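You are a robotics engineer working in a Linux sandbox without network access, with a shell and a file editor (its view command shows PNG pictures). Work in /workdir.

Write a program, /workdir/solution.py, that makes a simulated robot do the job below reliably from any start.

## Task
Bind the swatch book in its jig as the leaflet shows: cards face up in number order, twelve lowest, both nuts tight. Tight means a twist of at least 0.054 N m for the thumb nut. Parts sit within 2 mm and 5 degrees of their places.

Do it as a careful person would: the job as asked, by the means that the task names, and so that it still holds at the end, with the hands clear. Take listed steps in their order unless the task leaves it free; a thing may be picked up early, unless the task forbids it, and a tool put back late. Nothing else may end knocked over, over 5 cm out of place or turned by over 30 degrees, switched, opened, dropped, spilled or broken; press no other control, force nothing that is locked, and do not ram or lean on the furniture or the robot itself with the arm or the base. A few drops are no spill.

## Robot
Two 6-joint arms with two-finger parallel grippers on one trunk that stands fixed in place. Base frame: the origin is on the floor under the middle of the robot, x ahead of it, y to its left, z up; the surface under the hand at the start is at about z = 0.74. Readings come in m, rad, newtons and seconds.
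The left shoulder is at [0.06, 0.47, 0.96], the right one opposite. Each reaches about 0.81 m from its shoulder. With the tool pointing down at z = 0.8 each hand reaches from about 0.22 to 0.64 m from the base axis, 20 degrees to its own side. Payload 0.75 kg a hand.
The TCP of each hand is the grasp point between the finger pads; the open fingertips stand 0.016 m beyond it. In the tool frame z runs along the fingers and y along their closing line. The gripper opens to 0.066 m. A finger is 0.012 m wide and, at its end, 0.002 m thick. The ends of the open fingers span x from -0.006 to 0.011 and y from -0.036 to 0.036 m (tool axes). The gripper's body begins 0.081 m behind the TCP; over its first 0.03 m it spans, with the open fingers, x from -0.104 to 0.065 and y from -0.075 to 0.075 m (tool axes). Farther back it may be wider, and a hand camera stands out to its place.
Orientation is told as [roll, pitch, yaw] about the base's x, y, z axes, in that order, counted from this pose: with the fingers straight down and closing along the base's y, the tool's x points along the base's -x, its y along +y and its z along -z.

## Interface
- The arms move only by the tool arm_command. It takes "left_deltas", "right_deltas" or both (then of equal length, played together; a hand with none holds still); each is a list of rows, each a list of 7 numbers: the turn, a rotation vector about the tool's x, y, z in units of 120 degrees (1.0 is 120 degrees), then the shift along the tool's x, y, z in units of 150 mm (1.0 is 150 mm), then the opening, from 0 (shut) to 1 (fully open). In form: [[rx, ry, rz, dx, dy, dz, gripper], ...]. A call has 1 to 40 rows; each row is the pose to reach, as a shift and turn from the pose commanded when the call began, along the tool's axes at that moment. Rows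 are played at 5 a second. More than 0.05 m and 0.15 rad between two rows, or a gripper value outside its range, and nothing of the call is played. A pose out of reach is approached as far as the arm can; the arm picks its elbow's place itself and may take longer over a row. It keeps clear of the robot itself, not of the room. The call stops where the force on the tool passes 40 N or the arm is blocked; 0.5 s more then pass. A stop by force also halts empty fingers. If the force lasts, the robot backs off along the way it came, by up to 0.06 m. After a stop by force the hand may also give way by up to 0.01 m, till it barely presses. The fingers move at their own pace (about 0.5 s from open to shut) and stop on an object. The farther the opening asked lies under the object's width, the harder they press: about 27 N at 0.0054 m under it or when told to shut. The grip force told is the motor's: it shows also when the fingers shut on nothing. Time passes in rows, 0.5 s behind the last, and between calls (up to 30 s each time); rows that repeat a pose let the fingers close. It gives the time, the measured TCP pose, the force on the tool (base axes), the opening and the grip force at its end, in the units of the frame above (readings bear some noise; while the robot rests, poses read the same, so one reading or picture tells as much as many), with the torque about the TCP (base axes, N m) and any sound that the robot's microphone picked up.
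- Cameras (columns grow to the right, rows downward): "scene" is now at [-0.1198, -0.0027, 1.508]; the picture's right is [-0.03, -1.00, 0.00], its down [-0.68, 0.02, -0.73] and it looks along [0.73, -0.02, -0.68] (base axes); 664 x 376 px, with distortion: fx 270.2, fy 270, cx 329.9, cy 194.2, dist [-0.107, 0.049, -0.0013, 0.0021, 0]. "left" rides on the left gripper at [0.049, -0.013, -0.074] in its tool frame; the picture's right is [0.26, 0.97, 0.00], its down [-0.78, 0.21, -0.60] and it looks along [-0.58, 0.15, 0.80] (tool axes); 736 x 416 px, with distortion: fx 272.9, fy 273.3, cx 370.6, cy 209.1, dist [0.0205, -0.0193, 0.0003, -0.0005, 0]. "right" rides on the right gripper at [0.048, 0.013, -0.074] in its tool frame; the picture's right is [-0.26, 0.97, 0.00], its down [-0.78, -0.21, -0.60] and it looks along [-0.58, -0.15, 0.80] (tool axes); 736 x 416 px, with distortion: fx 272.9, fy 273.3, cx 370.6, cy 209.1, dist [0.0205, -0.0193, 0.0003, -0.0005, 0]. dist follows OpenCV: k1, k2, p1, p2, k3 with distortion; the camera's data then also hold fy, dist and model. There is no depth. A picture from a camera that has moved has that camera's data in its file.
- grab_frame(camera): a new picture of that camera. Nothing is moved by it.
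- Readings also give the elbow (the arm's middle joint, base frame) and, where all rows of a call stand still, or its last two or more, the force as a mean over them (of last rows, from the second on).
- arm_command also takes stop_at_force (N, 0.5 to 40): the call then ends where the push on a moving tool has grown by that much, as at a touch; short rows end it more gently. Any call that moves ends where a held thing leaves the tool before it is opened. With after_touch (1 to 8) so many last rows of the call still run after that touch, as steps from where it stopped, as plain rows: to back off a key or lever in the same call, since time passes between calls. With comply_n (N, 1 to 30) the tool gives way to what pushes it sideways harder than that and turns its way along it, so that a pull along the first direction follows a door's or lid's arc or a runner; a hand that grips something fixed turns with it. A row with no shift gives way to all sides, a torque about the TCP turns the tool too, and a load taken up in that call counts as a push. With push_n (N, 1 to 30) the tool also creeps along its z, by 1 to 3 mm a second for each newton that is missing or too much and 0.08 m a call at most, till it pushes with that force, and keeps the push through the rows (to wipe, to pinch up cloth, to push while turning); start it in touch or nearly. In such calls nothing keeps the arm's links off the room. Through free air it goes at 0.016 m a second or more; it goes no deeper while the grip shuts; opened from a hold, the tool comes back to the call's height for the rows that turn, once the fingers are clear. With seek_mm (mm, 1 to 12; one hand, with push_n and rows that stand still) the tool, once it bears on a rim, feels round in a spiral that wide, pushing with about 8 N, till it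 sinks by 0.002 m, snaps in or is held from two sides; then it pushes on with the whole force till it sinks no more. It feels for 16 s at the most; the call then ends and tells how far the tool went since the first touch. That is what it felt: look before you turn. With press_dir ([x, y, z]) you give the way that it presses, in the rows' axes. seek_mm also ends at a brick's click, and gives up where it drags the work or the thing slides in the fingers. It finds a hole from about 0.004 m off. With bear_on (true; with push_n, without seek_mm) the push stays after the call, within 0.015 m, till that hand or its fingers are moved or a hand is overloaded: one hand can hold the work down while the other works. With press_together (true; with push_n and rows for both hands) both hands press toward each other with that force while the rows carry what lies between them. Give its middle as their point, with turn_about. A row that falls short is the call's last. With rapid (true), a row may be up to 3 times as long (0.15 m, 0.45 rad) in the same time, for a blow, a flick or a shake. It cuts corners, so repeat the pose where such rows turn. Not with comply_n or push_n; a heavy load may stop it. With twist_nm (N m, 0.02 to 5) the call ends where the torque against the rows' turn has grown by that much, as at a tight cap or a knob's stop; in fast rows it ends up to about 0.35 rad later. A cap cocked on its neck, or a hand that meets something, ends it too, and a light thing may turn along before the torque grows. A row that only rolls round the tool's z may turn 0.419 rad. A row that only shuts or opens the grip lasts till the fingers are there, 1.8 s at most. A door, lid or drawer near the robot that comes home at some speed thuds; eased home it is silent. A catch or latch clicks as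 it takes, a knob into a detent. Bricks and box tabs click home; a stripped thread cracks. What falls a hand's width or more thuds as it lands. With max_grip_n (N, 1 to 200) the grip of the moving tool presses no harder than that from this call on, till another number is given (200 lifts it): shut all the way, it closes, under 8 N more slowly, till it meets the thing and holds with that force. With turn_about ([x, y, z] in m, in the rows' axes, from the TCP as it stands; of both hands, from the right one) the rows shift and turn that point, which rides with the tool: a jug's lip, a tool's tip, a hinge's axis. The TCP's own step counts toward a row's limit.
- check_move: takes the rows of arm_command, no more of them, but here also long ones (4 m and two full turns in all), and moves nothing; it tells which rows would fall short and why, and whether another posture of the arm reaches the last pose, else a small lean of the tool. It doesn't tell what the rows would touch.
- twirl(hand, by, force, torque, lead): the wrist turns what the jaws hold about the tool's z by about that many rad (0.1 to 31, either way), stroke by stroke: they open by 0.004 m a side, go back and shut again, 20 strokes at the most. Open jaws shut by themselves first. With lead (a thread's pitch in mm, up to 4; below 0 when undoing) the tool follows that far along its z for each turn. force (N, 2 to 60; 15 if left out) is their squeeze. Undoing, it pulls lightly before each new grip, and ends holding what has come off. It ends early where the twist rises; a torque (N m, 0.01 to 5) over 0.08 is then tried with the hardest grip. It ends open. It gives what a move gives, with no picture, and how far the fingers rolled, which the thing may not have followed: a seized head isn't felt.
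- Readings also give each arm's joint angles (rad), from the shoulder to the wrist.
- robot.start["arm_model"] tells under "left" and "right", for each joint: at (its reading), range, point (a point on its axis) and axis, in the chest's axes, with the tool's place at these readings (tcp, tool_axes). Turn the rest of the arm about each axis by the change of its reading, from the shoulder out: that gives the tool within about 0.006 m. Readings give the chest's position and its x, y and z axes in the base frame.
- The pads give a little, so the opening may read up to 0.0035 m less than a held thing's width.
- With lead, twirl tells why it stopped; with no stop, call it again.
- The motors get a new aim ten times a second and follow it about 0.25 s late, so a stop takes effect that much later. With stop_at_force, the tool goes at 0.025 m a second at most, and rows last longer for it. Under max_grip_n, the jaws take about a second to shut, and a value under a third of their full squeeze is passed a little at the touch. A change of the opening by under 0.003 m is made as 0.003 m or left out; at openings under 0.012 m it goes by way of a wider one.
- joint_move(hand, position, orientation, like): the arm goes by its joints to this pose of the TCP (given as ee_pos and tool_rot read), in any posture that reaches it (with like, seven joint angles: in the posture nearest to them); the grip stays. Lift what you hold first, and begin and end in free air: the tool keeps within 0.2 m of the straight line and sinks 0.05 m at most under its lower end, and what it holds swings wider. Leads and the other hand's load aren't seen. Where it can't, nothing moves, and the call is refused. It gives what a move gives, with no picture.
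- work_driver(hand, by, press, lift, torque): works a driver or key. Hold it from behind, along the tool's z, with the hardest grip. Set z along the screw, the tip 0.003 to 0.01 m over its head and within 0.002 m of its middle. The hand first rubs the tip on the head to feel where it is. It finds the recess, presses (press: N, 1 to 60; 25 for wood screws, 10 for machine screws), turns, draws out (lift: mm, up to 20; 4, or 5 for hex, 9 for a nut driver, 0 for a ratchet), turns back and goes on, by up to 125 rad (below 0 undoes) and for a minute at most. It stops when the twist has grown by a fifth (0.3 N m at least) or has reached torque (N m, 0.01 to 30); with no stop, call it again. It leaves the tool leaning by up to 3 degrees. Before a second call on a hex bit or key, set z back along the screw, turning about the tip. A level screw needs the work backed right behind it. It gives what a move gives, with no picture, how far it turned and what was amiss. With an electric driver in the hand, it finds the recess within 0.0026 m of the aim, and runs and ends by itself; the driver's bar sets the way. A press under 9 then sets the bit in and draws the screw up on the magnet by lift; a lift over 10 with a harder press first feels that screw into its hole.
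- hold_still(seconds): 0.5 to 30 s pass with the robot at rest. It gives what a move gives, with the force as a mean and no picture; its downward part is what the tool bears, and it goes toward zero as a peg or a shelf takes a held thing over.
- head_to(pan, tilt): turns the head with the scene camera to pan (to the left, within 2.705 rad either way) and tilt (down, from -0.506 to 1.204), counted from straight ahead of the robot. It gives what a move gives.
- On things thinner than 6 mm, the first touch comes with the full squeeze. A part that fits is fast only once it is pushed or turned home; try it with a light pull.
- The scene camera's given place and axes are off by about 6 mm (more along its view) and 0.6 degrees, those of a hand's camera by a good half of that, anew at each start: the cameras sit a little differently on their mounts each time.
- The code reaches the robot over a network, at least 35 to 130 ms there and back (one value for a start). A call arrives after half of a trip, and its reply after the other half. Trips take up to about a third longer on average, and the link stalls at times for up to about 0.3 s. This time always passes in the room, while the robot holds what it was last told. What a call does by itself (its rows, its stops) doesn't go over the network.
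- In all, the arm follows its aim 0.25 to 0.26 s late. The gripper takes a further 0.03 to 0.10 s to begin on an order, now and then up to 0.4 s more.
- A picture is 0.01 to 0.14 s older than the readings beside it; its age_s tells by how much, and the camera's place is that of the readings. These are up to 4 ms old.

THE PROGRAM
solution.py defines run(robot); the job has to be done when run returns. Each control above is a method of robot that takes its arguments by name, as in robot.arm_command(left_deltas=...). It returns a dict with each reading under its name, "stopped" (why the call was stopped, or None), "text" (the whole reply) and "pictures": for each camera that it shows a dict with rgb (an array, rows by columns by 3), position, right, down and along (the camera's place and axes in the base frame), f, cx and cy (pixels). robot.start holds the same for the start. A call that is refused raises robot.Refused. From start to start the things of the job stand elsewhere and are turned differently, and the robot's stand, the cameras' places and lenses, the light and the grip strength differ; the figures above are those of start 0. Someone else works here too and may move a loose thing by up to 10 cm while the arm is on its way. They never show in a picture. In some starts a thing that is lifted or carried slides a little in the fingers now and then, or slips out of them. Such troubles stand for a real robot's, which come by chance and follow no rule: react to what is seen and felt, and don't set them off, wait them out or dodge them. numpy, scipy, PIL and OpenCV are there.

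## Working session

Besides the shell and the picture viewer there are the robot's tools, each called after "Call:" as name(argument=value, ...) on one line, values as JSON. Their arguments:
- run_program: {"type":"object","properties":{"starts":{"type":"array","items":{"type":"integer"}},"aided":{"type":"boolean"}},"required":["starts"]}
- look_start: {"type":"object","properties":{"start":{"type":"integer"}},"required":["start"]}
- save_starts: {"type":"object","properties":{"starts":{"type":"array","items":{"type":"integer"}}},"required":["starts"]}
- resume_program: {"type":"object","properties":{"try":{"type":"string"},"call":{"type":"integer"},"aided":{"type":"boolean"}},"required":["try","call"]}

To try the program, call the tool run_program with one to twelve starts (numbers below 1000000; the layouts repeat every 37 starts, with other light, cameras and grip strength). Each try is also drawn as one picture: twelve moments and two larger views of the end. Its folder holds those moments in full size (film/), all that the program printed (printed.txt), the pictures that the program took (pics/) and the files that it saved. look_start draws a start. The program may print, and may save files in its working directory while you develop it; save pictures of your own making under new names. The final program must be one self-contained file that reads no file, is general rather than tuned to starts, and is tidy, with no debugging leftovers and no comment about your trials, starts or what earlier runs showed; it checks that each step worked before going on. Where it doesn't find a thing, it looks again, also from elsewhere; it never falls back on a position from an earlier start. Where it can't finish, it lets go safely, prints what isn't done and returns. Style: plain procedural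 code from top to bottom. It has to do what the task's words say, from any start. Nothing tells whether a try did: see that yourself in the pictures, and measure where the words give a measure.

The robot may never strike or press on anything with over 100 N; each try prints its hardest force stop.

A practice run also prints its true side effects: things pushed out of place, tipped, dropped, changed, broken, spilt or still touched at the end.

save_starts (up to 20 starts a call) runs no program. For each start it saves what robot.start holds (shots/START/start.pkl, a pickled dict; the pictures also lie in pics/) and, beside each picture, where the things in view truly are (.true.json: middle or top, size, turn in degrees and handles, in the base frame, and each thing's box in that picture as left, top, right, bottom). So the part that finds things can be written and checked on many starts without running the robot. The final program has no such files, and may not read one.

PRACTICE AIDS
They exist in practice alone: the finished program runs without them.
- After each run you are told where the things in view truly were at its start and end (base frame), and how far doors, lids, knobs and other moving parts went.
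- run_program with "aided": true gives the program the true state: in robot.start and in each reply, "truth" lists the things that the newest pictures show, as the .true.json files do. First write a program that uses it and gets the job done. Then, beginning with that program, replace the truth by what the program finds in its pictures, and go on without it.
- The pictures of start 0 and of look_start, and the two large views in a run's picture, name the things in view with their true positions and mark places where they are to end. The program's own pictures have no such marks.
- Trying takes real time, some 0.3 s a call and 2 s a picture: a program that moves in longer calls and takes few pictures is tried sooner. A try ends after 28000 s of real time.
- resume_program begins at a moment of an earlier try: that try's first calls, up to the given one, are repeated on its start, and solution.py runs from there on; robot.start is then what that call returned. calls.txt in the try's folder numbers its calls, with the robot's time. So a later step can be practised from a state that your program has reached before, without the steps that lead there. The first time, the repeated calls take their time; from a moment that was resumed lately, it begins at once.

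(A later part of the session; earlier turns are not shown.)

```bash
cd /workdir && cat src/c_vision.py src/d_shapes.py
```

```text
# ---------------------------------------------------------------- pictures

CONTRAST = 0.04                                 # a channel's change per pixel that counts as a clear edge

# One finger in the tool frame, y counted from its inner face: three straight edges and the corners of its hull.
FINGER_EDGES = np.array([[[8.9, 3.5, 13.1], [14.3, 14.2, -12.8]], [[0.0, -0.1, 15.4], [6.0, -0.1, 15.4]],
                         [[-17.4, 4.3, -30.0], [-2.9, 0.3, 10.5]]]) * MM
FINGER_HULLS = [np.array([[8.3, 2.3, 16], [8.3, 0, 16], [-1, 0, 16], [22, 31, -53], [-27, 0, -62], [22, 0, -53]]) * MM,
                np.array([[25, 0, -45], [30, 0, -53], [26, 28, -45], [31, 28, -53], [0, 36, -75], [-27, 0, -62],
                          [5, 0, -80]]) * MM]


def make_view(picture, T):
    rgb = picture["rgb"].astype(np.float32)
    return Record(lens=picture, T=T, rgb=rgb, free=np.ones(rgb.shape[:2], np.uint8), channels={})


def hand_view(arm):
    """A picture from the hand's camera, with the fingers masked out."""
    view = make_view(arm.robot.grab_frame(camera=arm.side)["pictures"][arm.side], arm.T @ arm.mount)
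    view.arm, view.q, view.tool, view.opening = arm, arm.q, arm.T, arm.opening
    for hull, side in itertools.product(FINGER_HULLS, (1, -1)):
        mask_out(view, apply(arm.T, (hull + (0, arm.opening / 2, 0)) * (1, side, 1)), 4)
    return view


def scene_view(robot):
    picture = robot.grab_frame(camera="scene")["pictures"]["scene"]
    return make_view(picture, camera_pose(picture))


def project(view, points):
    """Pixels of points in the base frame."""
    p = (points - view.T[:3, 3]) @ view.T[:3, :3]
    x, y = (p[..., k] / np.maximum(p[..., 2], 1e-3) for k in (0, 1))
    lens = view.lens
    k1, k2, p1, p2, k3 = lens["dist"]
    r = np.minimum(x * x + y * y, 3.0)
    radial = 1 + r * (k1 + r * (k2 + r * k3))
    xc, yc = np.clip(x, -2, 2), np.clip(y, -2, 2)
    u = lens["cx"] + lens["f"] * (x * radial + 2 * p1 * xc * yc + p2 * (r + 2 * xc * xc))
    v = lens["cy"] + lens["fy"] * (y * radial + 2 * p2 * xc * yc + p1 * (r + 2 * yc * yc))
    return np.clip(np.stack([u, v], -1), -2e4, 2e4)


def sample(image, pixels):
    """Values of an image at a two-dimensional array of pixels; zero outside it."""
    return cv2.remap(image, pixels.astype(np.float32), None, cv2.INTER_LINEAR)


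def mask_out(view, corners, margin):
    """Mark the convex body with these corners as hiding what is behind it."""
    points = np.concatenate([a + np.linspace(0, 1, 8)[:, None] * (b - a) for a, b in itertools.combinations(corners, 2)])
    points = points[(points - view.T[:3, 3]) @ view.T[:3, 2] > 5 * MM]
    hull = cv2.convexHull(project(view, points).round().astype(np.int32))
    cv2.fillConvexPoly(view.free, hull, 0)
    cv2.polylines(view.free, [hull], True, 0, 2 * margin)


def channel(view, name):
    """The picture in colour, or as one number a pixel in which a material stands out as high."""
    if name not in view.channels:
        smooth = cv2.GaussianBlur(view.rgb, (0, 0), 0.7) / 255
        r, g, b = cv2.split(smooth)
        view.channels[name] = {"colour": lambda: smooth,
                               "white": lambda: np.minimum(np.minimum(r, g), b),
                               "dark": lambda: 1 - np.maximum(np.maximum(r, g), b),
                               "navy": lambda: 1.5 * (b - r) / (b + r + 0.12),
                               "red": lambda: 2.5 * (r - g) / (r + g + 0.12),
                               "brass": lambda: (g - b) / (g + b + 0.12)}[name]()
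    return view.channels[name]


def unhidden(view, pixels):
    return sample(view.free.astype(np.float32), pixels) > 0.99


def patch(view, name, T, box):
    """A channel's values over a rectangle of a part's face, as far as that is in sight."""
    x, y = np.meshgrid(np.linspace(*box[:2], 24), np.linspace(*box[2:], 12))
    pixels = project(view, apply(T, np.stack([x, y, 0 * x], -1)))
    return sample(channel(view, name), pixels)[unhidden(view, pixels)]


# ---------------------------------------------------------------- finding a shape in a picture

def find_pattern(view, shape, name, centre, span):
    """Match a shape's pattern in a channel as seen from above, on the level of a centre and within span of it.

    Gives the poses that match, the best first.
    """
    grid, yaws = shape.grid, shape.yaws
    half = int(shape.radius / grid) + 1
    xs, ys = (centre[k] + grid * np.arange(-int(span / grid) - half, int(span / grid) + half + 1) for k in (0, 1))
    pixels = project(view, np.stack(np.broadcast_arrays(xs[:, None], ys[None], centre[2]), -1))
    seen = unhidden(view, pixels).astype(np.float32)
    image = sample(channel(view, name), pixels) * seen
    u, v = np.mgrid[-half:half + 1, -half:half + 1] * grid
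    scores = []
    for yaw in yaws:
        value, weight = shape.pattern(u * np.cos(yaw) + v * np.sin(yaw), v * np.cos(yaw) - u * np.sin(yaw))
        n, a, aa, b, bb, ab = (cv2.matchTemplate(i, (weight * k).astype(np.float32), cv2.TM_CCORR) for i, k in (
            (seen, 1), (image, 1), (image * image, 1), (seen, value), (seen, value * value), (image, value)))
        n = np.maximum(n, 1.0)
        spread = (aa - a * a / n + n * CONTRAST ** 2) * (bb - b * b / n + n * 0.003)
        scores.append((ab - a * b / n) / np.sqrt(np.maximum(spread, 1e-9)) * np.minimum(1, n / weight.sum() / 0.5))
    best, which = np.max(scores, 0), np.argmax(scores, 0)
    size = 2 * (half // 3) + 1
    peaks = np.argwhere((best == cv2.dilate(best, np.ones((size, size)))) & (best > 0.3))
    return [level_pose(xs[i + half], ys[j + half], centre[2], yaws[which[i, j]])
            for i, j in sorted(peaks, key=lambda peak: -best[tuple(peak)])]


def line_edge(a, b, spacing=3 * MM):
    """Points and directions along an edge.  Seen from the camera, the higher values lie to an edge's left."""
    a, b = np.asarray(a, float), np.asarray(b, float)
    count = max(2, int(norm(b - a) / spacing))
    return np.hstack([a + (np.arange(count)[:, None] + 0.5) / count * (b - a), np.tile(unit(b - a), (count, 1))])


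def ring_edge(centre, radius, count):
    angle = np.linspace(0, 2 * np.pi, count, endpoint=False)[:, None]
    out = np.hstack([np.cos(angle), np.sin(angle), 0 * angle])
    return np.hstack([centre + radius * out, np.cross(UP, out)])


def cylinder_edges(top, radius, height, eye, count):
    """The outline of an upright cylinder as seen from an eye."""
    ring, down = ring_edge(top, radius, count), UP * height
    near = ((ring[:, :2] - top[:2]) * (eye[:2] - ring[:, :2])).sum(1) > 0
    ring[near, :3] -= down
    spacing = 2 * np.pi * radius / count * norm(eye - top) / max(norm((eye - top)[:2]), 1 * MM)
    side = radius * unit(np.cross(UP, eye - top))
    if spacing > height / 2:
        return ring
    return np.vstack([ring, line_edge(top - side, top - side - down, spacing),
                      line_edge(top + side - down, top + side, spacing)])


def box_edges(x0, x1, y0, y1, z=0.0, eye=None, depth=0.0, spacing=3 * MM):
    """The rim of a rectangle; with an eye, the outline of the box of that depth under it."""
    corners = np.array([[x1, y0, z], [x1, y1, z], [x0, y1, z], [x0, y0, z]])
    edges = []
    for a, b in zip(corners, np.roll(corners, -1, 0)):
        near = eye is not None and np.cross(b - a, UP) @ (eye - a) > 0
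        edges.append(line_edge(a - UP * depth * near, b - UP * depth * near, spacing))
    return np.vstack(edges)


def flipped(edges):
    return edges * (1, 1, 1, -1, -1, -1)


def measure_edges(view, name, edges, T, radius):
    """Look for edges in a channel, within a radius of where pose T has them.

    Gives, for the points in sight, their places in the shape, their pixels as found, their normals and strengths.
    """
    at = project(view, apply(T, edges[:, :3]))
    along = unit(project(view, apply(T, edges[:, :3] + 0.1 * MM * edges[:, 3:])) - at)
    normal = np.stack([along[:, 1], -along[:, 0]], 1)
    offsets = np.arange(-radius - 1, radius + 1.01, 0.5)
    pixels = at[:, None] + normal[:, None] * offsets[:, None]
    free, profile = unhidden(view, pixels), sample(channel(view, name), pixels)
    slope = profile[:, 2:] - profile[:, :-2]
    slope = (norm(slope, axis=2) if name == "colour" else slope) * (free[:, 2:] & free[:, :-2]) / CONTRAST
    nearness = 1 - 0.6 * (offsets[2:-2] / radius) ** 2
    crest = (slope[:, 1:-1] >= slope[:, :-2]) & (slope[:, 1:-1] >= slope[:, 2:])
    k = (np.tanh(slope[:, 1:-1] / 3) * crest * nearness).argmax(1) + 1
    low, peak, high = (slope[np.arange(len(k)), k + d] for d in (-1, 0, 1))
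    offset = offsets[k + 1] + np.clip(0.25 * (low - high) / np.minimum(low - 2 * peak + high, -1e-6), -0.5, 0.5)
    middle = len(offsets) // 2
    seen = free[:, middle - 3:middle + 4].all(1)
    return Record(view=view, points=edges[seen, :3], pixels=(at + normal * offset[:, None])[seen], normals=normal[seen],
                  strength=(peak * crest[np.arange(len(k)), k - 1])[seen], count=len(edges))


def fit_edges(views, shape, guess, doubt, close=False):
    """The pose that lays the shape's edges on those in the views.  doubt is the guess's standard error, six numbers.

    The result also tells what share of the edges is in sight, what share of those was found, and the fit's information.
    Of a thing close by, the edges are sought farther off and a whole kind of them may be out of sight.
    """
    T, kinds = guess, len(shape.channels)
    swell = np.zeros(kinds)                     # by how many pixels each channel's high areas spread
    prior = np.diag(np.r_[doubt, [0.4] * kinds] ** -2.0)
    for radius in (14, 9, 5, 3, 2, 2) if close else (8, 5, 3, 2, 2):
        found = [measure_edges(view, name, edges, T, radius) for view in views
                 for name, edges in zip(shape.channels, shape.edges(apply(inv(T), view.T[:3, 3])))]
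        strength = np.concatenate([f.strength for f in found])
        kind = np.eye(kinds)[np.concatenate([np.full(len(f.points), k % kinds) for k, f in enumerate(found)])]
        if len(strength) < 6:
            return Record(T=guess, seen=0.0, support=0.0, information=prior[:6, :6])

        def misses(T):
            return kind @ swell + np.concatenate([((project(f.view, apply(T, f.points)) - f.pixels) * f.normals).sum(1)
                                                  for f in found])

        miss = misses(T)
        J = np.column_stack([(misses(nudged(T, step)) - miss) / 1e-5 for step in 1e-5 * np.eye(6)] + [kind])
        for scale in (radius / 2, radius / 3, radius / 4):
            weight = np.clip(strength, 0, 1) ** 2 / (1 + (miss / scale) ** 2) ** 2 / (2 * scale) ** 2
            information = J.T @ (J * weight[:, None])
            step = -np.linalg.solve(information + prior, J.T @ (weight * miss) + prior @ np.r_[difference(T, guess), swell])
            T, swell = nudged(T, step), swell + step[6:]
            miss = misses(T)
    good = (np.abs(miss) < 1.0 + 0.4 * (close or len(views) > 1)) & (strength > 0.5)
    support = ((good @ kind + 1 + 3 * close) / (kind.sum(0) + 2 + 2 * close)).min()
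    return Record(T=T, seen=len(good) / sum(f.count for f in found), support=(support + good.mean()) / 2 if close else support,
                  information=inv(inv(information + prior)[:6, :6]) - prior[:6, :6])


# ---------------------------------------------------------------- the things of the job

LENGTH, WIDTH, THICK = 130 * MM, 56 * MM, 3 * MM                # of cards and covers
HOLES = np.array([[54, 18, 0], [54, -18, 0]]) * MM
HOLE_RADIUS = 3.25 * MM
POST_HEIGHT, POST_RADIUS = 50 * MM, 2.5 * MM
BAR_THICK, NUT_HEIGHT, NUT_RADIUS = 4 * MM, 10 * MM, 7.2 * MM
JIG_BASE, JIG_BED, JIG_WALLS = 18 * MM, 10 * MM, 16 * MM        # the base's height, and heights over the base
BOARD_TOP, RAIL_TOP = TABLE + 6 * MM, TABLE + 14 * MM
ON_RAILS = RAIL_TOP + THICK

# Rectangles in a part's frame: x from, x to, y from, y to.
PLATE = np.array([-LENGTH, LENGTH, -WIDTH, WIDTH]) / 2
SWATCH = np.array([-37, 39, -23.2, 12.8]) * MM
COVER_PICTURE = np.array([-56.5, 0, -20.4, 20.4]) * MM
BAR_PLATE = np.array([-9, 9, -28, 28]) * MM
JIG_PLATE = np.array([-85, 85, -60, 60]) * MM
JIG_STRIPE = np.array([76, 81, -34, 34]) * MM


def inside(x, y, box, margin=0.0):
    return (x > box[0] - margin) & (x < box[1] + margin) & (y > box[2] - margin) & (y < box[3] + margin)


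def hole_edges(holes):
    return np.vstack([ring_edge(hole, HOLE_RADIUS, 16) for hole in holes])


def post_edges(eye, stack=0.0):
    """The outline of the back cover's posts above a stack of that height."""
    height = POST_HEIGHT - 0.5 * MM
    return np.vstack([cylinder_edges(hole + UP * height, POST_RADIUS, height - stack, eye, 12) for hole in HOLES])


def stripe_edges(eye):
    """The outline of the jig's red stripe, as far as the wall beside it leaves it in sight."""
    edges = box_edges(*JIG_STRIPE, spacing=2 * MM)
    at_wall_top = edges[:, 0] + (eye[0] - edges[:, 0]) * JIG_WALLS / max(eye[2], 2 * JIG_WALLS)
    return edges[(at_wall_top > 73 * MM) | (np.arange(len(edges)) == 0)]


def card_pattern(x, y):
    ink = inside(x, y, SWATCH) * np.interp(x, SWATCH[:2] * (1, -0.4), (0.3, 0.7))
    ink += 0.25 * inside(x, y, np.array([-61, -44, -14, 9]) * MM)
    return 0.4 + 0.6 * inside(x, y, PLATE) - ink, inside(x, y, PLATE, 7 * MM)


def bar_pattern(x, y):
    return inside(x, y, BAR_PLATE) * 1.0, inside(x, y, BAR_PLATE, 4 * MM) & (np.hypot(x, abs(y) - 18 * MM) > 4 * MM)


def nut_pattern(x, y):
    r = np.hypot(x, y)
    return (r < NUT_RADIUS) * np.where(r < 3 * MM, 0.6, 1.0), r < NUT_RADIUS + 6 * MM


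def finger_shape(opening):
    edges = np.vstack([line_edge(b, a, 2 * MM) for a, b in FINGER_EDGES + (0, opening / 2, 0)])
    return Record(channels=["dark"], edges=lambda eye: [np.vstack([edges, flipped(edges) * (1, -1, 1, 1, -1, 1)])])


def posts_shape(stack):
    return Record(channels=["colour"], edges=lambda eye: [post_edges(eye, stack)])


def brass_share(view, T, box):
    """How much of a rectangle looks like brass, be it yellow or agleam."""
    brass, dark = patch(view, "brass", T, box), patch(view, "dark", T, box)
    return ((brass > 0.25) | ((dark < 0.2) & (brass > -0.02))).sum() / max(len(brass), 1)


def navy_share(view, T, box):
    navy = patch(view, "navy", T, box)
    return (navy > 0.15).sum() / max(len(navy), 1)


def corners_of(shape):
    return np.array([(x, y, z) for x in shape.box[:2] for y in shape.box[2:] for z in (0, -shape.thick)])


def rectangle(x, y, length, width):
    return np.array([x - length / 2, x + length / 2, y - width / 2, y + width / 2]) * MM


def grip(x, y, yaw, width, depths, cost=0.0, firm=True, inset=0, room=10):
    """Where the fingers go on a part, the camera's side, and how deep under its face they may go, the best first.

    Only a firm grip serves to put the part into the book.  The tips go on by the inset; room is how much wider they open.
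    """
    return Record(at=np.array([x, y, 0.0]) * MM, yaw=yaw * DEG, width=width * MM, depths=np.array(depths) * MM, cost=cost,
                  firm=firm, inset=inset * MM, opening=min((width + room) * MM, FULL_OPENING))


# A shape is found by its pattern (values, and where they count) in some channels, on a grid and at some yaws.  It is
# fitted by one set of edges for each of its channels, and known by its stuff.  Its tops are rectangles at some heights.
ALL_ROUND = np.arange(0, 360, 15) * DEG
PLATE_GRIPS = [grip(x, 0, 0, 56, (6, 4.5, 3), abs(x - 25) / 40) for x in (25, 10, -5, -25)]
CARD = Record(
    pattern=card_pattern, found_in=["white"], radius=80 * MM, grid=4 * MM, yaws=ALL_ROUND, channels=["white"],
    edges=lambda eye: [np.vstack([box_edges(*PLATE), flipped(hole_edges(HOLES)),
                                  flipped(box_edges(*SWATCH, spacing=5 * MM))])],
    stuff=lambda view, T: 1.0, tops=[(0, PLATE)], box=PLATE, thick=THICK, grips=PLATE_GRIPS, force=10)
FRONT = Record(
    pattern=lambda x, y: (1.0 * inside(x, y, PLATE) - inside(x, y, COVER_PICTURE), inside(x, y, PLATE, 7 * MM)),
    found_in=["navy"], radius=80 * MM, grid=4 * MM, yaws=ALL_ROUND, channels=["navy", "white"],
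    edges=lambda eye: [box_edges(*PLATE, eye=eye, depth=THICK), box_edges(*COVER_PICTURE)],
    stuff=lambda view, T: navy_share(view, T, rectangle(32, 0, 56, 50)), tops=[(0, PLATE)], box=PLATE,
    thick=THICK, grips=PLATE_GRIPS, force=10)
BACK = Record(
    pattern=lambda x, y: (1.0 * inside(x, y, PLATE), inside(x, y, PLATE, 10 * MM)),
    found_in=["navy"], radius=84 * MM, grid=4 * MM, yaws=ALL_ROUND[:12], channels=["navy", "colour"],
    edges=lambda eye: [box_edges(*PLATE, eye=eye, depth=THICK), post_edges(eye)],
    stuff=lambda view, T: navy_share(view, T, 0.9 * PLATE) ** 2,
    tops=[(0, PLATE)] + [(z * MM, rectangle(54, y, 5, 5)) for y in (18, -18) for z in (20, 35, 50)],
    box=PLATE, thick=THICK, grips=[grip(54, 0, yaw, 41, (-28, -36), 0, yaw == 0, 12, 22) for yaw in (0, 180)]
    + [grip(54, y, yaw, 5, (-30, -38), 1.5, False, 12, 18) for y in (18, -18) for yaw in range(0, 360, 30)], force=20)
BAR = Record(
    pattern=bar_pattern, found_in=["brass", "dark"], radius=35 * MM, grid=2 * MM, yaws=ALL_ROUND[:12],
    channels=["colour", "colour"],
    edges=lambda eye: [box_edges(*BAR_PLATE, eye=eye, depth=BAR_THICK, spacing=2 * MM), hole_edges(HOLES * (0, 1, 0))],
    stuff=lambda view, T: brass_share(view, T, 0.85 * BAR_PLATE), tops=[(0, BAR_PLATE)], box=BAR_PLATE, thick=BAR_THICK,
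    grips=[grip(0, y, yaw, 18, (5, 4), abs(y) / 8, room=14) for y in (0, 10, -10, 20, -20) for yaw in (90, 270)]
    + [grip(0, 0, yaw, 56, (5, 4), 0.5) for yaw in (0, 180)], force=20)
NUT = Record(
    pattern=nut_pattern, found_in=["brass", "dark", "white"], radius=14 * MM, grid=1 * MM, yaws=[0.0],
    channels=["colour", "dark"],
    edges=lambda eye: [cylinder_edges(np.zeros(3), NUT_RADIUS, NUT_HEIGHT, eye, 32), ring_edge(np.zeros(3), 2.5 * MM, 16)],
    stuff=lambda view, T: brass_share(view, T, rectangle(0, 0, 10, 10)),
    tops=[(0, rectangle(0, 0, a, b)) for a, b in ((14, 6), (11, 11), (6, 14))], box=rectangle(0, 0, 14, 14),
    thick=NUT_HEIGHT, grips=[grip(0, 0, yaw, 14, (7.5, 6, 4.5), room=14) for yaw in range(0, 360, 20)], force=15)
JIG = Record(
    pattern=lambda x, y: (0.4 * inside(x, y, JIG_PLATE) + inside(x, y, JIG_STRIPE), inside(x, y, JIG_PLATE, 12 * MM)),
    found_in=["red"], radius=120 * MM, grid=4 * MM, yaws=np.arange(0, 360, 10) * DEG, channels=["red", "red"],
    edges=lambda eye: [box_edges(*JIG_PLATE, eye=eye, depth=JIG_BASE), stripe_edges(eye)],
    stuff=lambda view, T: 1.0, box=JIG_PLATE, thick=JIG_BASE,
    tops=[(0, JIG_PLATE), (JIG_BED, rectangle(0, 0, 130, 48))] + [(JIG_WALLS, rectangle(x, 0, 5, 68)) for x in (69.5, -69.5)]
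    + [(JIG_WALLS, rectangle(x, y, 14, 4)) for x in (60, -60) for y in (32, -32)],
    grips=[grip(x, 0, yaw, 48, (-1.5,), abs(x) / 30, room=18) for x in (0, 20, -20, 35, -35) for yaw in (0, 180)], force=200)
SLOTS = np.array([150, 82]) * MM                # from card to card on a board
RAILS = [(x + side * 45, y) for x in (75, -75) for y in (123, 41, -41, -123) for side in (1, -1)]
SHORT_RAILS = [(x, y) for x, y in RAILS if y < 100] + [(53, 123), (97, 123)]     # of the board with the covers
LEAFLET = Record(tops=[(z * MM, rectangle(0, -z / 4 - 50, 340, 100)) for z in (40, 80, 120, 160, 240)], radius=0.25)


def board_shape(rails):
    box = rectangle(0, 0, 300, 322)
    return Record(tops=[(0, box)] + [(RAIL_TOP - BOARD_TOP, rectangle(x, y, 8, 44)) for x, y in rails], box=box, radius=0.23,
                  grips=[grip(x, y, yaw, 8, (-2,), abs(x) / 30, room=18) for x, y in rails for yaw in (90, 270)], force=200)
```

```bash
cd /workdir && cat src/e_survey.py src/f_find.py src/g_plan.py
```

```text
# ---------------------------------------------------------------- survey: the cards' places and the arms' errors

# The swatch of cards 1 to 12 as the leaflet shows it, as a share of the card's white.
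SWATCH_COLOURS = np.array([[1.0, 1.0, 0.39], [0.92, 0.73, 0.29], [1.0, 0.57, 0.29], [0.97, 0.26, 0.28],
                           [1.0, 0.66, 0.79], [0.62, 0.34, 0.78], [0.22, 0.32, 0.83], [0.31, 0.86, 0.88],
                           [0.37, 0.67, 0.29], [0.63, 0.35, 0.25], [0.76, 0.78, 0.83], [0.3, 0.29, 0.31]])
ERROR_SIZES = np.r_[[6 * MM] * 3, [0.6 * DEG] * 3, [1.5 * DEG] * 6, [4 * MM] * 3, [0.25 * DEG] * 3]


def view_pose(arm, point, yaw, distance, lean=(0, 0, 0)):
    """A pose from which the hand's camera sees a point clear of the fingers."""
    R = turn(lean) @ turn(UP * yaw) @ FINGERS_DOWN
    return leant_into_reach(arm, pose(point - R @ (0.049 - 0.36 * distance, 0, distance - 0.074), R), np.asarray(point))


def swatch_colour(view, T):
    """A card's swatch as a share of its white; None if too little of it is in sight."""
    swatch, face = patch(view, "colour", T, np.array([-12, 36, -20, 10]) * MM), patch(view, "colour", T, rectangle(15, 0, 70, 53))
    return np.median(swatch, 0) / np.percentile(face, 85, axis=0) if len(swatch) > 100 else None


def colour_miss(colour, swatch):
    """How far a colour is from a swatch, whatever the exposure has done to its depth."""
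    return norm(colour - swatch ** np.linspace(0.9, 2.6, 18)[:, None], axis=1).min()


def sighting(view, fit, floor, **more):
    """A fitted pose in the camera's frame, with the matrix that turns a miss in its own axes into standard errors."""
    axes = np.kron(np.eye(2), fit.T[:3, :3])
    spread = axes.T @ inv(fit.information + np.eye(6)) @ axes + np.diag(np.repeat(floor, 3) ** 2)
    return Record(T=inv(view.T) @ fit.T, scale=np.linalg.cholesky(inv(spread)).T, **more)


def sight_fingers(arm):
    view = make_view(hand_view(arm).lens, arm.nominal_mount)
    fits = [fit_edges([view], finger_shape(arm.opening), pose(np.array(shift) * MM), [4 * MM] * 3 + [0.25 * DEG] * 3, True)
            for shift in ((0, 0, 0), (4, 0, 2), (-4, 0, -2), (0, 4, 0), (0, -4, 0))]
    fit = max(fits, key=lambda fit: fit.support)
    if fit.support < 0.6:
        raise Trouble(f"the {arm.side} camera does not show its fingers")
    arm.fingers, arm.sightings = sighting(view, fit, (0.05 * MM, 0.1 * DEG)), []
    set_errors(arm, np.r_[np.zeros(12), difference(inv(arm.fingers.T), arm.nominal_mount)])


def sight_cards(view, cards):
    """Add the cards in a view to the arm's sightings, and those not seen before to the list of cards."""
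    for guess in find_pattern(view, CARD, "white", (*view.T[:2, 3], ON_RAILS), 0.4)[:18]:
        fit = fit_edges([view], CARD, guess, [10 * MM] * 3 + [5 * DEG] * 3)
        colour, ray = swatch_colour(view, fit.T), view.T[:3, 3] - fit.T[:3, 3]
        if fit.support < 0.8 or fit.seen < 0.6 or colour is None or norm(ray) > 0.5 or unit(ray)[2] < 0.5:
            continue
        costs = [norm(card.T[:2, 3] - fit.T[:2, 3]) / 0.1 + norm(card.colours[0] - colour) / 0.5 for card in cards]
        if min(costs, default=1) >= 1:
            cards.append(Record(T=level_pose(*fit.T[:2, 3], ON_RAILS, yaw_of(fit.T)), colours=[]))
            costs.append(0)
        cards[np.argmin(costs)].colours.append(colour)
        view.arm.sightings.append(sighting(view, fit, (0.2 * MM, 0.1 * DEG), q=tuple(view.q), card=np.argmin(costs)))


def calibrate(arms, cards):
    """Find the arms' errors and the cards' places that explain all sightings.  Gives the typical misfit."""
    def miss(seen, T):
        D = inv(seen.T) @ T
        error = seen.scale @ np.r_[D[:3, 3], cv2.Rodrigues(D[:3, :3])[0][:, 0]]
        return error / (1 + error @ error / 30) ** 0.25

    def misses(unknowns):
        result = []
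        for card, (x, y, yaw) in zip(cards, unknowns[18 * len(arms):].reshape(-1, 3)):
            card.T = level_pose(x, y, ON_RAILS, yaw)
        for arm, errors in zip(arms, unknowns[:18 * len(arms)].reshape(-1, 18)):
            set_errors(arm, errors)
            cameras = {q: inv(true_pose(arm, q) @ arm.mount) for q in {seen.q for seen in arm.sightings}}
            result += [errors / ERROR_SIZES, miss(arm.fingers, inv(arm.mount))]
            result += [miss(seen, cameras[seen.q] @ cards[seen.card].T) for seen in arm.sightings]
        return np.concatenate(result)

    first = np.concatenate([arm.errors for arm in arms] + [(*card.T[:2, 3], yaw_of(card.T)) for card in cards])
    misfit = misses(least_squares(misses, first, x_scale=0.01, ftol=1e-3, max_nfev=12).x)
    for arm in arms:
        take_reading(arm, arm.reply)
    return np.sqrt(np.mean(misfit ** 2))


def survey(arms):
    """Look at the cards from many postures.  Gives their poses by number and leaves the arms calibrated."""
    cards = []
    for arm in arms:
        park(arm)
        sight_fingers(arm)
    for arm in arms:
        side = np.sign(arm.shoulder[1])
        for x, y in ((0.38, 0.3), (0.28, 0.2), (0.46, 0.15)):
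            move(arm, view_pose(arm, (x, side * y, ON_RAILS), np.pi, 0.32))
            sight_cards(hand_view(arm), cards)
            calibrate(arms, cards)
        if not cards:
            raise Trouble("no cards are in sight")
        places = np.array([card.T[:3, 3] for card in cards])
        middle = places[np.argsort(-side * places[:, 1])[:4]].mean(0)
        for x, y, yaw, distance, lean in ((-.04, -.12, 90, .22, (0, 0)), (.02, -.06, 90, .17, (20, 0)),
                                          (-.06, .0, 90, .16, (-20, 10)), (.0, .0, 135, .25, (0, -25)),
                                          (-.06, .0, 180, .15, (0, 15)), (.0, -.04, 235, .2, (15, -10)),
                                          (-.04, -.08, 270, .17, (-15, 0))):
            move(arm, view_pose(arm, middle + (x, side * y, 0), yaw * DEG, distance, np.r_[lean, 0] * DEG))
            sight_cards(hand_view(arm), cards)
        if calibrate(arms, cards) > 2.0:
            raise Trouble(f"the {arm.side} arm's pictures do not agree with its readings")
        park(arm)
    colours = np.array([np.median(card.colours, 0) for card in cards])
    found, numbers = linear_sum_assignment(norm(colours[:, None] - SWATCH_COLOURS, axis=2))
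    return {number + 1: cards[k].T for k, number in zip(found, numbers)}


# ---------------------------------------------------------------- finding the things

LEVEL = np.r_[[8 * MM] * 2, 0.7 * MM, [0.4 * DEG] * 2, 6 * DEG]     # doubts of a pose whose height is known,
LOOSE = np.r_[[8 * MM] * 3, [10 * DEG] * 2, 6 * DEG]                # of one that is guessed from a pattern
NEAR = np.r_[[3 * MM] * 2, 1.5 * MM, [2 * DEG] * 2, 3 * DEG]        # and of one that was measured before
FOUND, SURE = 0.72, 0.84                                            # scores from which a fit is believed


def make_thing(name, shape, T=None, number=None):
    return Record(name=name, shape=shape, T=T, number=number, placed=False)


def is_held(job, thing):
    return any(arm.held is thing for arm in job.arms)


def colour_fits(job, card, colour):
    """Is this the swatch of that card rather than that of another one which is still to be bound?"""
    misses = {other.number: colour_miss(colour, SWATCH_COLOURS[other.number - 1])
              for other in job.things if other.number and (not other.placed or other.number == card.number + 1)}
    return misses[card.number] < min(0.45, min(misses.values()) + 0.1)


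def is_taken(job, thing, place):
    """Would a nut at this place be the other nut, or a hole of the bar?"""
    return any(other is not thing and other.T is not None and norm(other.T[2, 3] - place[2]) < 0.03 - 0.02 * other.placed
               and inside(*apply(inv(other.T), place)[:2], other.shape.box, 3 * MM)
               for other in job.nuts + [job.bar] * (not job.bar.placed))


def fit_thing(job, views, thing, guess, doubt, close=False):
    """Fit a thing to the views from a guess, and give the fit a score between 0 and 1."""
    fit = fit_edges(views, thing.shape, guess, doubt, close)
    stuff = max(thing.shape.stuff(view, fit.T) for view in views)
    fit.score = fit.support * min(1.0, fit.seen / (0.25 if close else 0.45)) * min(1.0, stuff / 0.75)
    colour = swatch_colour(views[-1], fit.T) if thing.number and not is_held(job, thing) else None
    if (colour is not None and not colour_fits(job, thing, colour)) or fit.T[2, 3] < TABLE - 8 * MM \
            or (thing.shape is NUT and is_taken(job, thing, fit.T[:3, 3])):
        fit.score = 0.0
    return fit


def ranked(fits):
    return sorted(fits, key=lambda fit: -fit.score)


def look_for(job, view, thing, centre, span):
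    """The fits of a thing in a view within span of a centre, the best first."""
    shape = thing.shape
    areas = [((*centre[:2], TABLE + (JIG_BASE if shape is JIG else 13 * MM)), span)]
    if shape is not JIG and job.jig.T is not None and norm(job.jig.T[:2, 3] - centre[:2]) < span + 0.08:
        areas += [((*job.jig.T[:2, 3], TABLE + z * MM), 0.08) for z in (35, 60, 85)[:3 if job.back.placed else 1]]
    guesses = [guess @ level_pose(0, 0, 0, yaw) for area in areas for name in shape.found_in
               for guess in find_pattern(view, shape, name, *area)[:8 if thing.number else 4]
               for yaw in (0, np.pi)[:1 + (shape is BACK)]]
    fits = ranked(fit_thing(job, [view], thing, guess, LEVEL if shape is JIG else LOOSE) for guess in guesses)
    if shape is not JIG and not any(fit.score > 0.88 for fit in fits):
        likely = sorted(guesses, key=lambda guess: -shape.stuff(view, guess))[:2] + [fit.T for fit in fits[:2]]
        tilts = [pose(R=turn(np.array(way) * 16 * DEG)) for way in ((1, 0, 0), (-1, 0, 0), (0, 1, 0), (0, -1, 0))]
        fits += [fit_thing(job, [view], thing, T @ tilt, LOOSE) for T in likely for tilt in tilts]
    return ranked(fits)


def view_of(job, arm, thing):
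    """A picture from a hand's camera, without the posts and the bar where they stand in front of a thing."""
    view = hand_view(arm)
    if job.back.placed and thing.shape in (CARD, FRONT, BAR):
        for hole in HOLES:
            mask_out(view, apply(job.back.T, [hole + (x * 4 * MM, y * 4 * MM, z) for x in (1, -1) for y in (1, -1)
                                              for z in (stack_height(job), POST_HEIGHT)]), 2)
    if job.bar.placed and thing is job.front:
        mask_out(view, apply(job.bar.T, corners_of(BAR)), 3)
    return view


def sight(job, view, thing):
    """Measure a thing anew at or near the place where it is believed to be, and tell if it is there."""
    fits = [fit_thing(job, [view], thing, thing.T, LEVEL if thing is job.jig else NEAR, close=True)]
    if fits[0].score < SURE:
        fits = ranked(fits + look_for(job, view, thing, thing.T[:3, 3], 0.03))
    if fits[0].score < FOUND:
        return False
    thing.T = fits[0].T
    # One view tells the distance of a small thing badly, but what it lies on tells its height.
    gap = gap_under(job, thing, thing.T).min()
    if thing.shape in (NUT, BAR) and abs(gap) < 3.5 * MM and tilt_of(thing.T) < 6 * DEG:
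        ray = thing.T[:3, 3] - view.T[:3, 3]
        thing.T = level_pose(*thing.T[:3, 3] - ray * gap / ray[2], yaw_of(thing.T))
    return True


def gap_under(job, thing, T):
    """How far points of a thing's underside would be above the ground at a pose."""
    underside = apply(T, 0.8 * footprint(thing.shape) - UP * thing.shape.thick)
    return underside[:, 2] - ground(job, underside, without=[thing, job.back])


def nearer_arm(job, point):
    return min(job.arms, key=lambda arm: norm(arm.shoulder - point))


def close_look(job, thing, point, span, least=FOUND):
    """Look for a thing near a point from two sides.  Gives the score if it was found with at least that, or else zero."""
    arm, views, fits = nearer_arm(job, point), [], []
    distance = 0.13 + 0.75 * min(thing.shape.radius, 0.1) + 0.8 * max(0.0, span - 0.04)
    for swing in (-30 * DEG, 35 * DEG):
        travel(job, arm, view_pose(arm, point, facing_yaw(arm, point) + swing, distance))
        views.append(view_of(job, arm, thing))
        fits = ranked(fits + look_for(job, views[-1], thing, point, span)[:3])
        if fits and fits[0].score > 0.6:
            point = fits[0].T[:3, 3]
    joint = [fit_thing(job, views, thing, fit.T, LEVEL if thing.shape is JIG else LOOSE) for fit in fits]
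    for fit in joint:
        fit.score *= 0.85 if np.median(gap_under(job, thing, fit.T)) < -2.5 * MM and not thing.placed else 1.0
    for fit in ranked(joint) + [fit for fit in fits if fit.score > 0.85]:
        if fit.score > least:
            thing.T = fit.T
            return fit.score
    return 0.0


def search(job, things, near):
    """Look over the table, beginning near a point, until all of the things are found."""
    scores = {thing: FOUND for thing in things}
    spots = [np.array([x, y, TABLE]) for x in (0.28, 0.42, 0.56, 0.68) for y in np.arange(-0.55, 0.56, 0.22)]
    spots = sorted((spot for spot in spots if ground(job, spot[None], 0.03) < FREE_AIR), key=lambda spot: norm(spot - near))
    for swing in (0, 60 * DEG):
        for spot in spots:
            arm = nearer_arm(job, spot)
            travel(job, arm, view_pose(arm, spot, facing_yaw(arm, spot) + swing, 0.25))
            view = view_of(job, arm, things[0])
            for thing in [thing for thing in things if scores[thing] < SURE]:
                for fit in look_for(job, view, thing, spot, 0.2)[:1]:
                    if fit.score > 0.5:
                        scores[thing] = close_look(job, thing, fit.T[:3, 3], 0.03, scores[thing]) or scores[thing]
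            if min(scores.values()) >= SURE:
                return
        if min(scores.values()) > FOUND:
            return
    raise Trouble("not found: " + ", ".join(thing.name for thing in things if scores[thing] == FOUND))


def locate(job, thing):
    """Find a thing again that is not where it was."""
    point = np.r_[thing.T[:2, 3], np.clip(thing.T[2, 3], TABLE, ground(job, thing.T[None, :3, 3], 0.02, [thing])[0] + 0.02)]
    if not (close_look(job, thing, point, 0.04) or close_look(job, thing, point, 0.15)):
        search(job, [thing], point)


def move_along(things, before, after):
    """Shift and turn things over the table as one of them has gone from one pose to another."""
    slide = level_pose(*after[:2, 3], 0, yaw_of(after)) @ inv(level_pose(*before[:2, 3], 0, yaw_of(before)))
    for thing in things:
        thing.T = slide @ thing.T


def locate_book(job):
    """Find the jig again, by the uppermost sheet in it if there is one."""
    book = [job.jig] + [part for part in job.parts if part.placed]
    top = [thing for thing in book if thing.shape not in (BAR, NUT)][-1]
    before = top.T
    if close_look(job, top, before[:3, 3], 0.04) or close_look(job, top, before[:3, 3], 0.15):
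        after, top.T = top.T, before
        move_along(book, before, after)


# ---------------------------------------------------------------- planning grasps

# Points on one finger (y from its inner face) and on the gripper's body, in the tool frame.
FINGER_POINTS = np.array([(x, y, z) for z, xs, out in ((15.5, (-1, 3.5, 8.3), 2.3), (10, (-3, 3.5, 9.5), 4.8),
                                                       (2, (-6, 2, 11), 8), (-8, (-9.5, 2, 13), 12), (-20, (-14, -4, 6, 16), 17),
                                                       (-35, (-19, -7, 6, 19), 24), (-50, (-24, -8, 10, 30), 30))
                          for x in xs for y in (0, out / 2, out)]) * MM
BODY_POINTS = np.array([(x, y, z) for x in (-104, -70, -35, 0, 35, 65) for y in range(-75, 76, 25) for z in (-81, -111)]
                       + [(x, y, -68) for x in (35, 50, 65) for y in (-30, 0, 30)]) * MM
HOVER = 35 * MM
LEANS = np.arange(-40, 41, 5) * DEG


def ground(job, points, margin=0.0, without=()):
    """The height of whatever stands on the table at or within a margin of the points."""
    heights, flat = np.full(points.shape[:-1], TABLE), points[..., :2].reshape(-1, 2)
    for thing in job.things:
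        if thing.T is None or thing in without \
                or norm(np.clip(thing.T[:2, 3], flat.min(0), flat.max(0)) - thing.T[:2, 3]) > thing.shape.radius + margin:
            continue
        into = inv(thing.T[:2, :2]).T
        for z, box in thing.shape.tops:
            origin = apply(thing.T, UP * z)
            local = (points[..., :2] - origin[:2]) @ into
            top = origin[2] + local @ thing.T[2, :2]
            heights = np.where(inside(local[..., 0], local[..., 1], box, margin), np.maximum(heights, top), heights)
    return heights


def footprint(shape, spacing=4 * MM):
    """Points all over a part's face."""
    xs, ys = (np.linspace(*ends, int(np.ptp(ends) / spacing) + 1) for ends in shape.box.reshape(2, 2))
    return np.array([(x, y, 0.0) for x in xs for y in ys])


def finger_points(opening):
    return np.vstack([(FINGER_POINTS + (0, opening / 2, 0)) * (1, side, 1) for side in (1, -1)])


def is_clear(job, points, margin, without=()):
    return np.all(points[:, 2] > ground(job, points, margin, without) - 0.6 * MM)


def headroom(job, arm, T, margin):
    """How far a hand at T would have to rise for itself and its load to clear what stands within a margin."""
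    load = apply(arm.in_hand, footprint(arm.held.shape, 10 * MM) - UP * arm.held.shape.thick)
    points = apply(T, np.vstack([load, finger_points(arm.opening), BODY_POINTS]))
    return (ground(job, points, margin, [job.leaflet]) - points[:, 2]).max()


def crowding(job, thing, hand, width, opening):
    """A cost that grows as the fingers come closer to other things, or None if the hand would hit one."""
    if is_clear(job, apply(hand, BODY_POINTS) - UP * 8 * MM, 12 * MM):
        for cost, margin in ((0.0, 2.9 * MM), (1.0, 1.9 * MM), (3.0, 0.9 * MM)):
            if is_clear(job, apply(hand, finger_points(opening)), margin) \
                    and is_clear(job, apply(hand, finger_points(width)), margin, [thing]):
                return cost
    return None


def strain(arm, hand, rise):
    """A cost that grows as the arm nears its limits at a pose and up to a rise above it, or None beyond them."""
    farthest = max(stretch(arm, hand), stretch(arm, shifted(hand, z=rise)))
    if farthest > REACH or too_near(hand) or abs(rolled := roll_and_lean(arm, hand)[0]) > 165 * DEG:
        return None
    away, sense = wrist_centre(hand) - arm.shoulder, np.sign(arm.axes[0, 2])
    q = joints_for(arm, hand, np.r_[sense * np.arctan2(away[1], away[0]), arm.home[1:3], 0, arm.home[4], -sense * rolled])
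    if off_by(hand, true_pose(arm, q)) > 0.5 * MM or abs(q[5]) > 168 * DEG or q[4] < 12 * DEG:
        return None
    return max(0.0, farthest - REACH + 0.025) / 0.012 + max(0.0, 30 * DEG - q[4]) / (10 * DEG) + (rolled / np.pi) ** 2


def grasps(thing, arms, leans, grips=None):
    """All ways to take a thing that the arms are long enough for, the best first."""
    options = []
    for hold, lean in itertools.product(grips or thing.shape.grips, leans):
        across = turn(UP * hold.yaw)[:, 1]
        for rank, depth in enumerate(hold.depths):
            hand = hand_pose(hold.at + UP * (4.7 * MM * abs(np.sin(lean)) - depth), hold.yaw, across * lean)
            hand = hand @ pose(UP * hold.inset)
            if thing.shape is NUT and lean == 0:
                hand[:2, 3] = 0
            options += [Record(arm=arm, hand=hand, width=hold.width, opening=hold.opening, depth=depth, firm=hold.firm,
                               cost=hold.cost + 0.7 * rank + (lean / (22 * DEG)) ** 2)
                        for arm in arms if stretch(arm, thing.T @ hand) < REACH]
    return sorted(options, key=lambda option: option.cost)


def plan_grasp(job, thing, goals, leans=LEANS, landing=False, grips=None):
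    """The best grasp of a thing, in its own frame, with which the hand also gets to one of the goals; or None.

    With landing, the thing is only set down at the goal, where the fingers need room too.
    """
    best = None
    for option in grasps(thing, job.arms, leans, grips):
        if best and option.cost >= best.cost:
            break
        if not (landing or option.firm):
            continue
        arm, hand, opening = option.arm, thing.T @ option.hand, option.opening
        ends = [(strain(arm, goal @ option.hand, 0.06), k) for k, goal in enumerate(goals)]
        ends = [(cost, k) for cost, k in ends if cost is not None and (
            not landing or crowding(job, thing, goals[k] @ option.hand, option.width, opening) == 0)]
        start = strain(arm, hand, HOVER) if ends else None
        if start is None:
            continue
        for extra, gap in ((0.0, opening), (0.8, option.width + 6 * MM)):
            crowd = crowding(job, thing, hand, option.width, gap)
            cost = np.inf if crowd is None else option.cost + start + min(ends)[0] + crowd + extra
            if cost < (best.cost if best else np.inf):
                best = Record(**{**vars(option), "cost": cost, "opening": gap}, goal=min(ends)[1])
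    return best


def free_spots(job, thing, yaw):
    """Poses at which a part would lie flat and free on the boards, on the cards or on the book's front cover."""
    shape, spots = thing.shape, []
    cards = [other for other in job.things if other.shape in (CARD, FRONT) and not other.placed and other is not thing]
    hosts = job.boards + [job.front] * job.front.placed
    centres = np.vstack([apply(host.T, footprint(Record(box=host.shape.box - np.sign(host.shape.box) * 15 * MM), 14 * MM))
                         for host in hosts])
    face = footprint(shape, 5 * MM if shape.box is PLATE else 3 * MM)
    points = centres[:, None] + apply(level_pose(0, 0, 0, yaw), face)
    levels = ground(job, points, 7 * MM, [thing]).max(1)
    borne = ground(job, points, -1.5 * MM, [thing]) > levels[:, None] - 1 * MM
    on_cards = ground(job, points, 12 * MM, [thing]).max(1) > ground(job, points, 12 * MM, [thing] + cards).max(1)
    spread = 0.4 * shape.box[1::2] + (8 * MM * (shape is BACK), 0)
    quarters = [np.all(face[:, :2] * signs > spread, axis=1) for signs in itertools.product((1, -1), repeat=2)]
    for centre, level, touching, covering in zip(centres, levels, borne, on_cards):
        if level > TABLE + 3 * MM and all(touching[quarter].any() for quarter in quarters) and (shape is BACK or not covering):
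            spots.append((0.2 * covering - 0.1 * touching.mean(), level_pose(*centre[:2], level + shape.thick, yaw)))
    return spots
```

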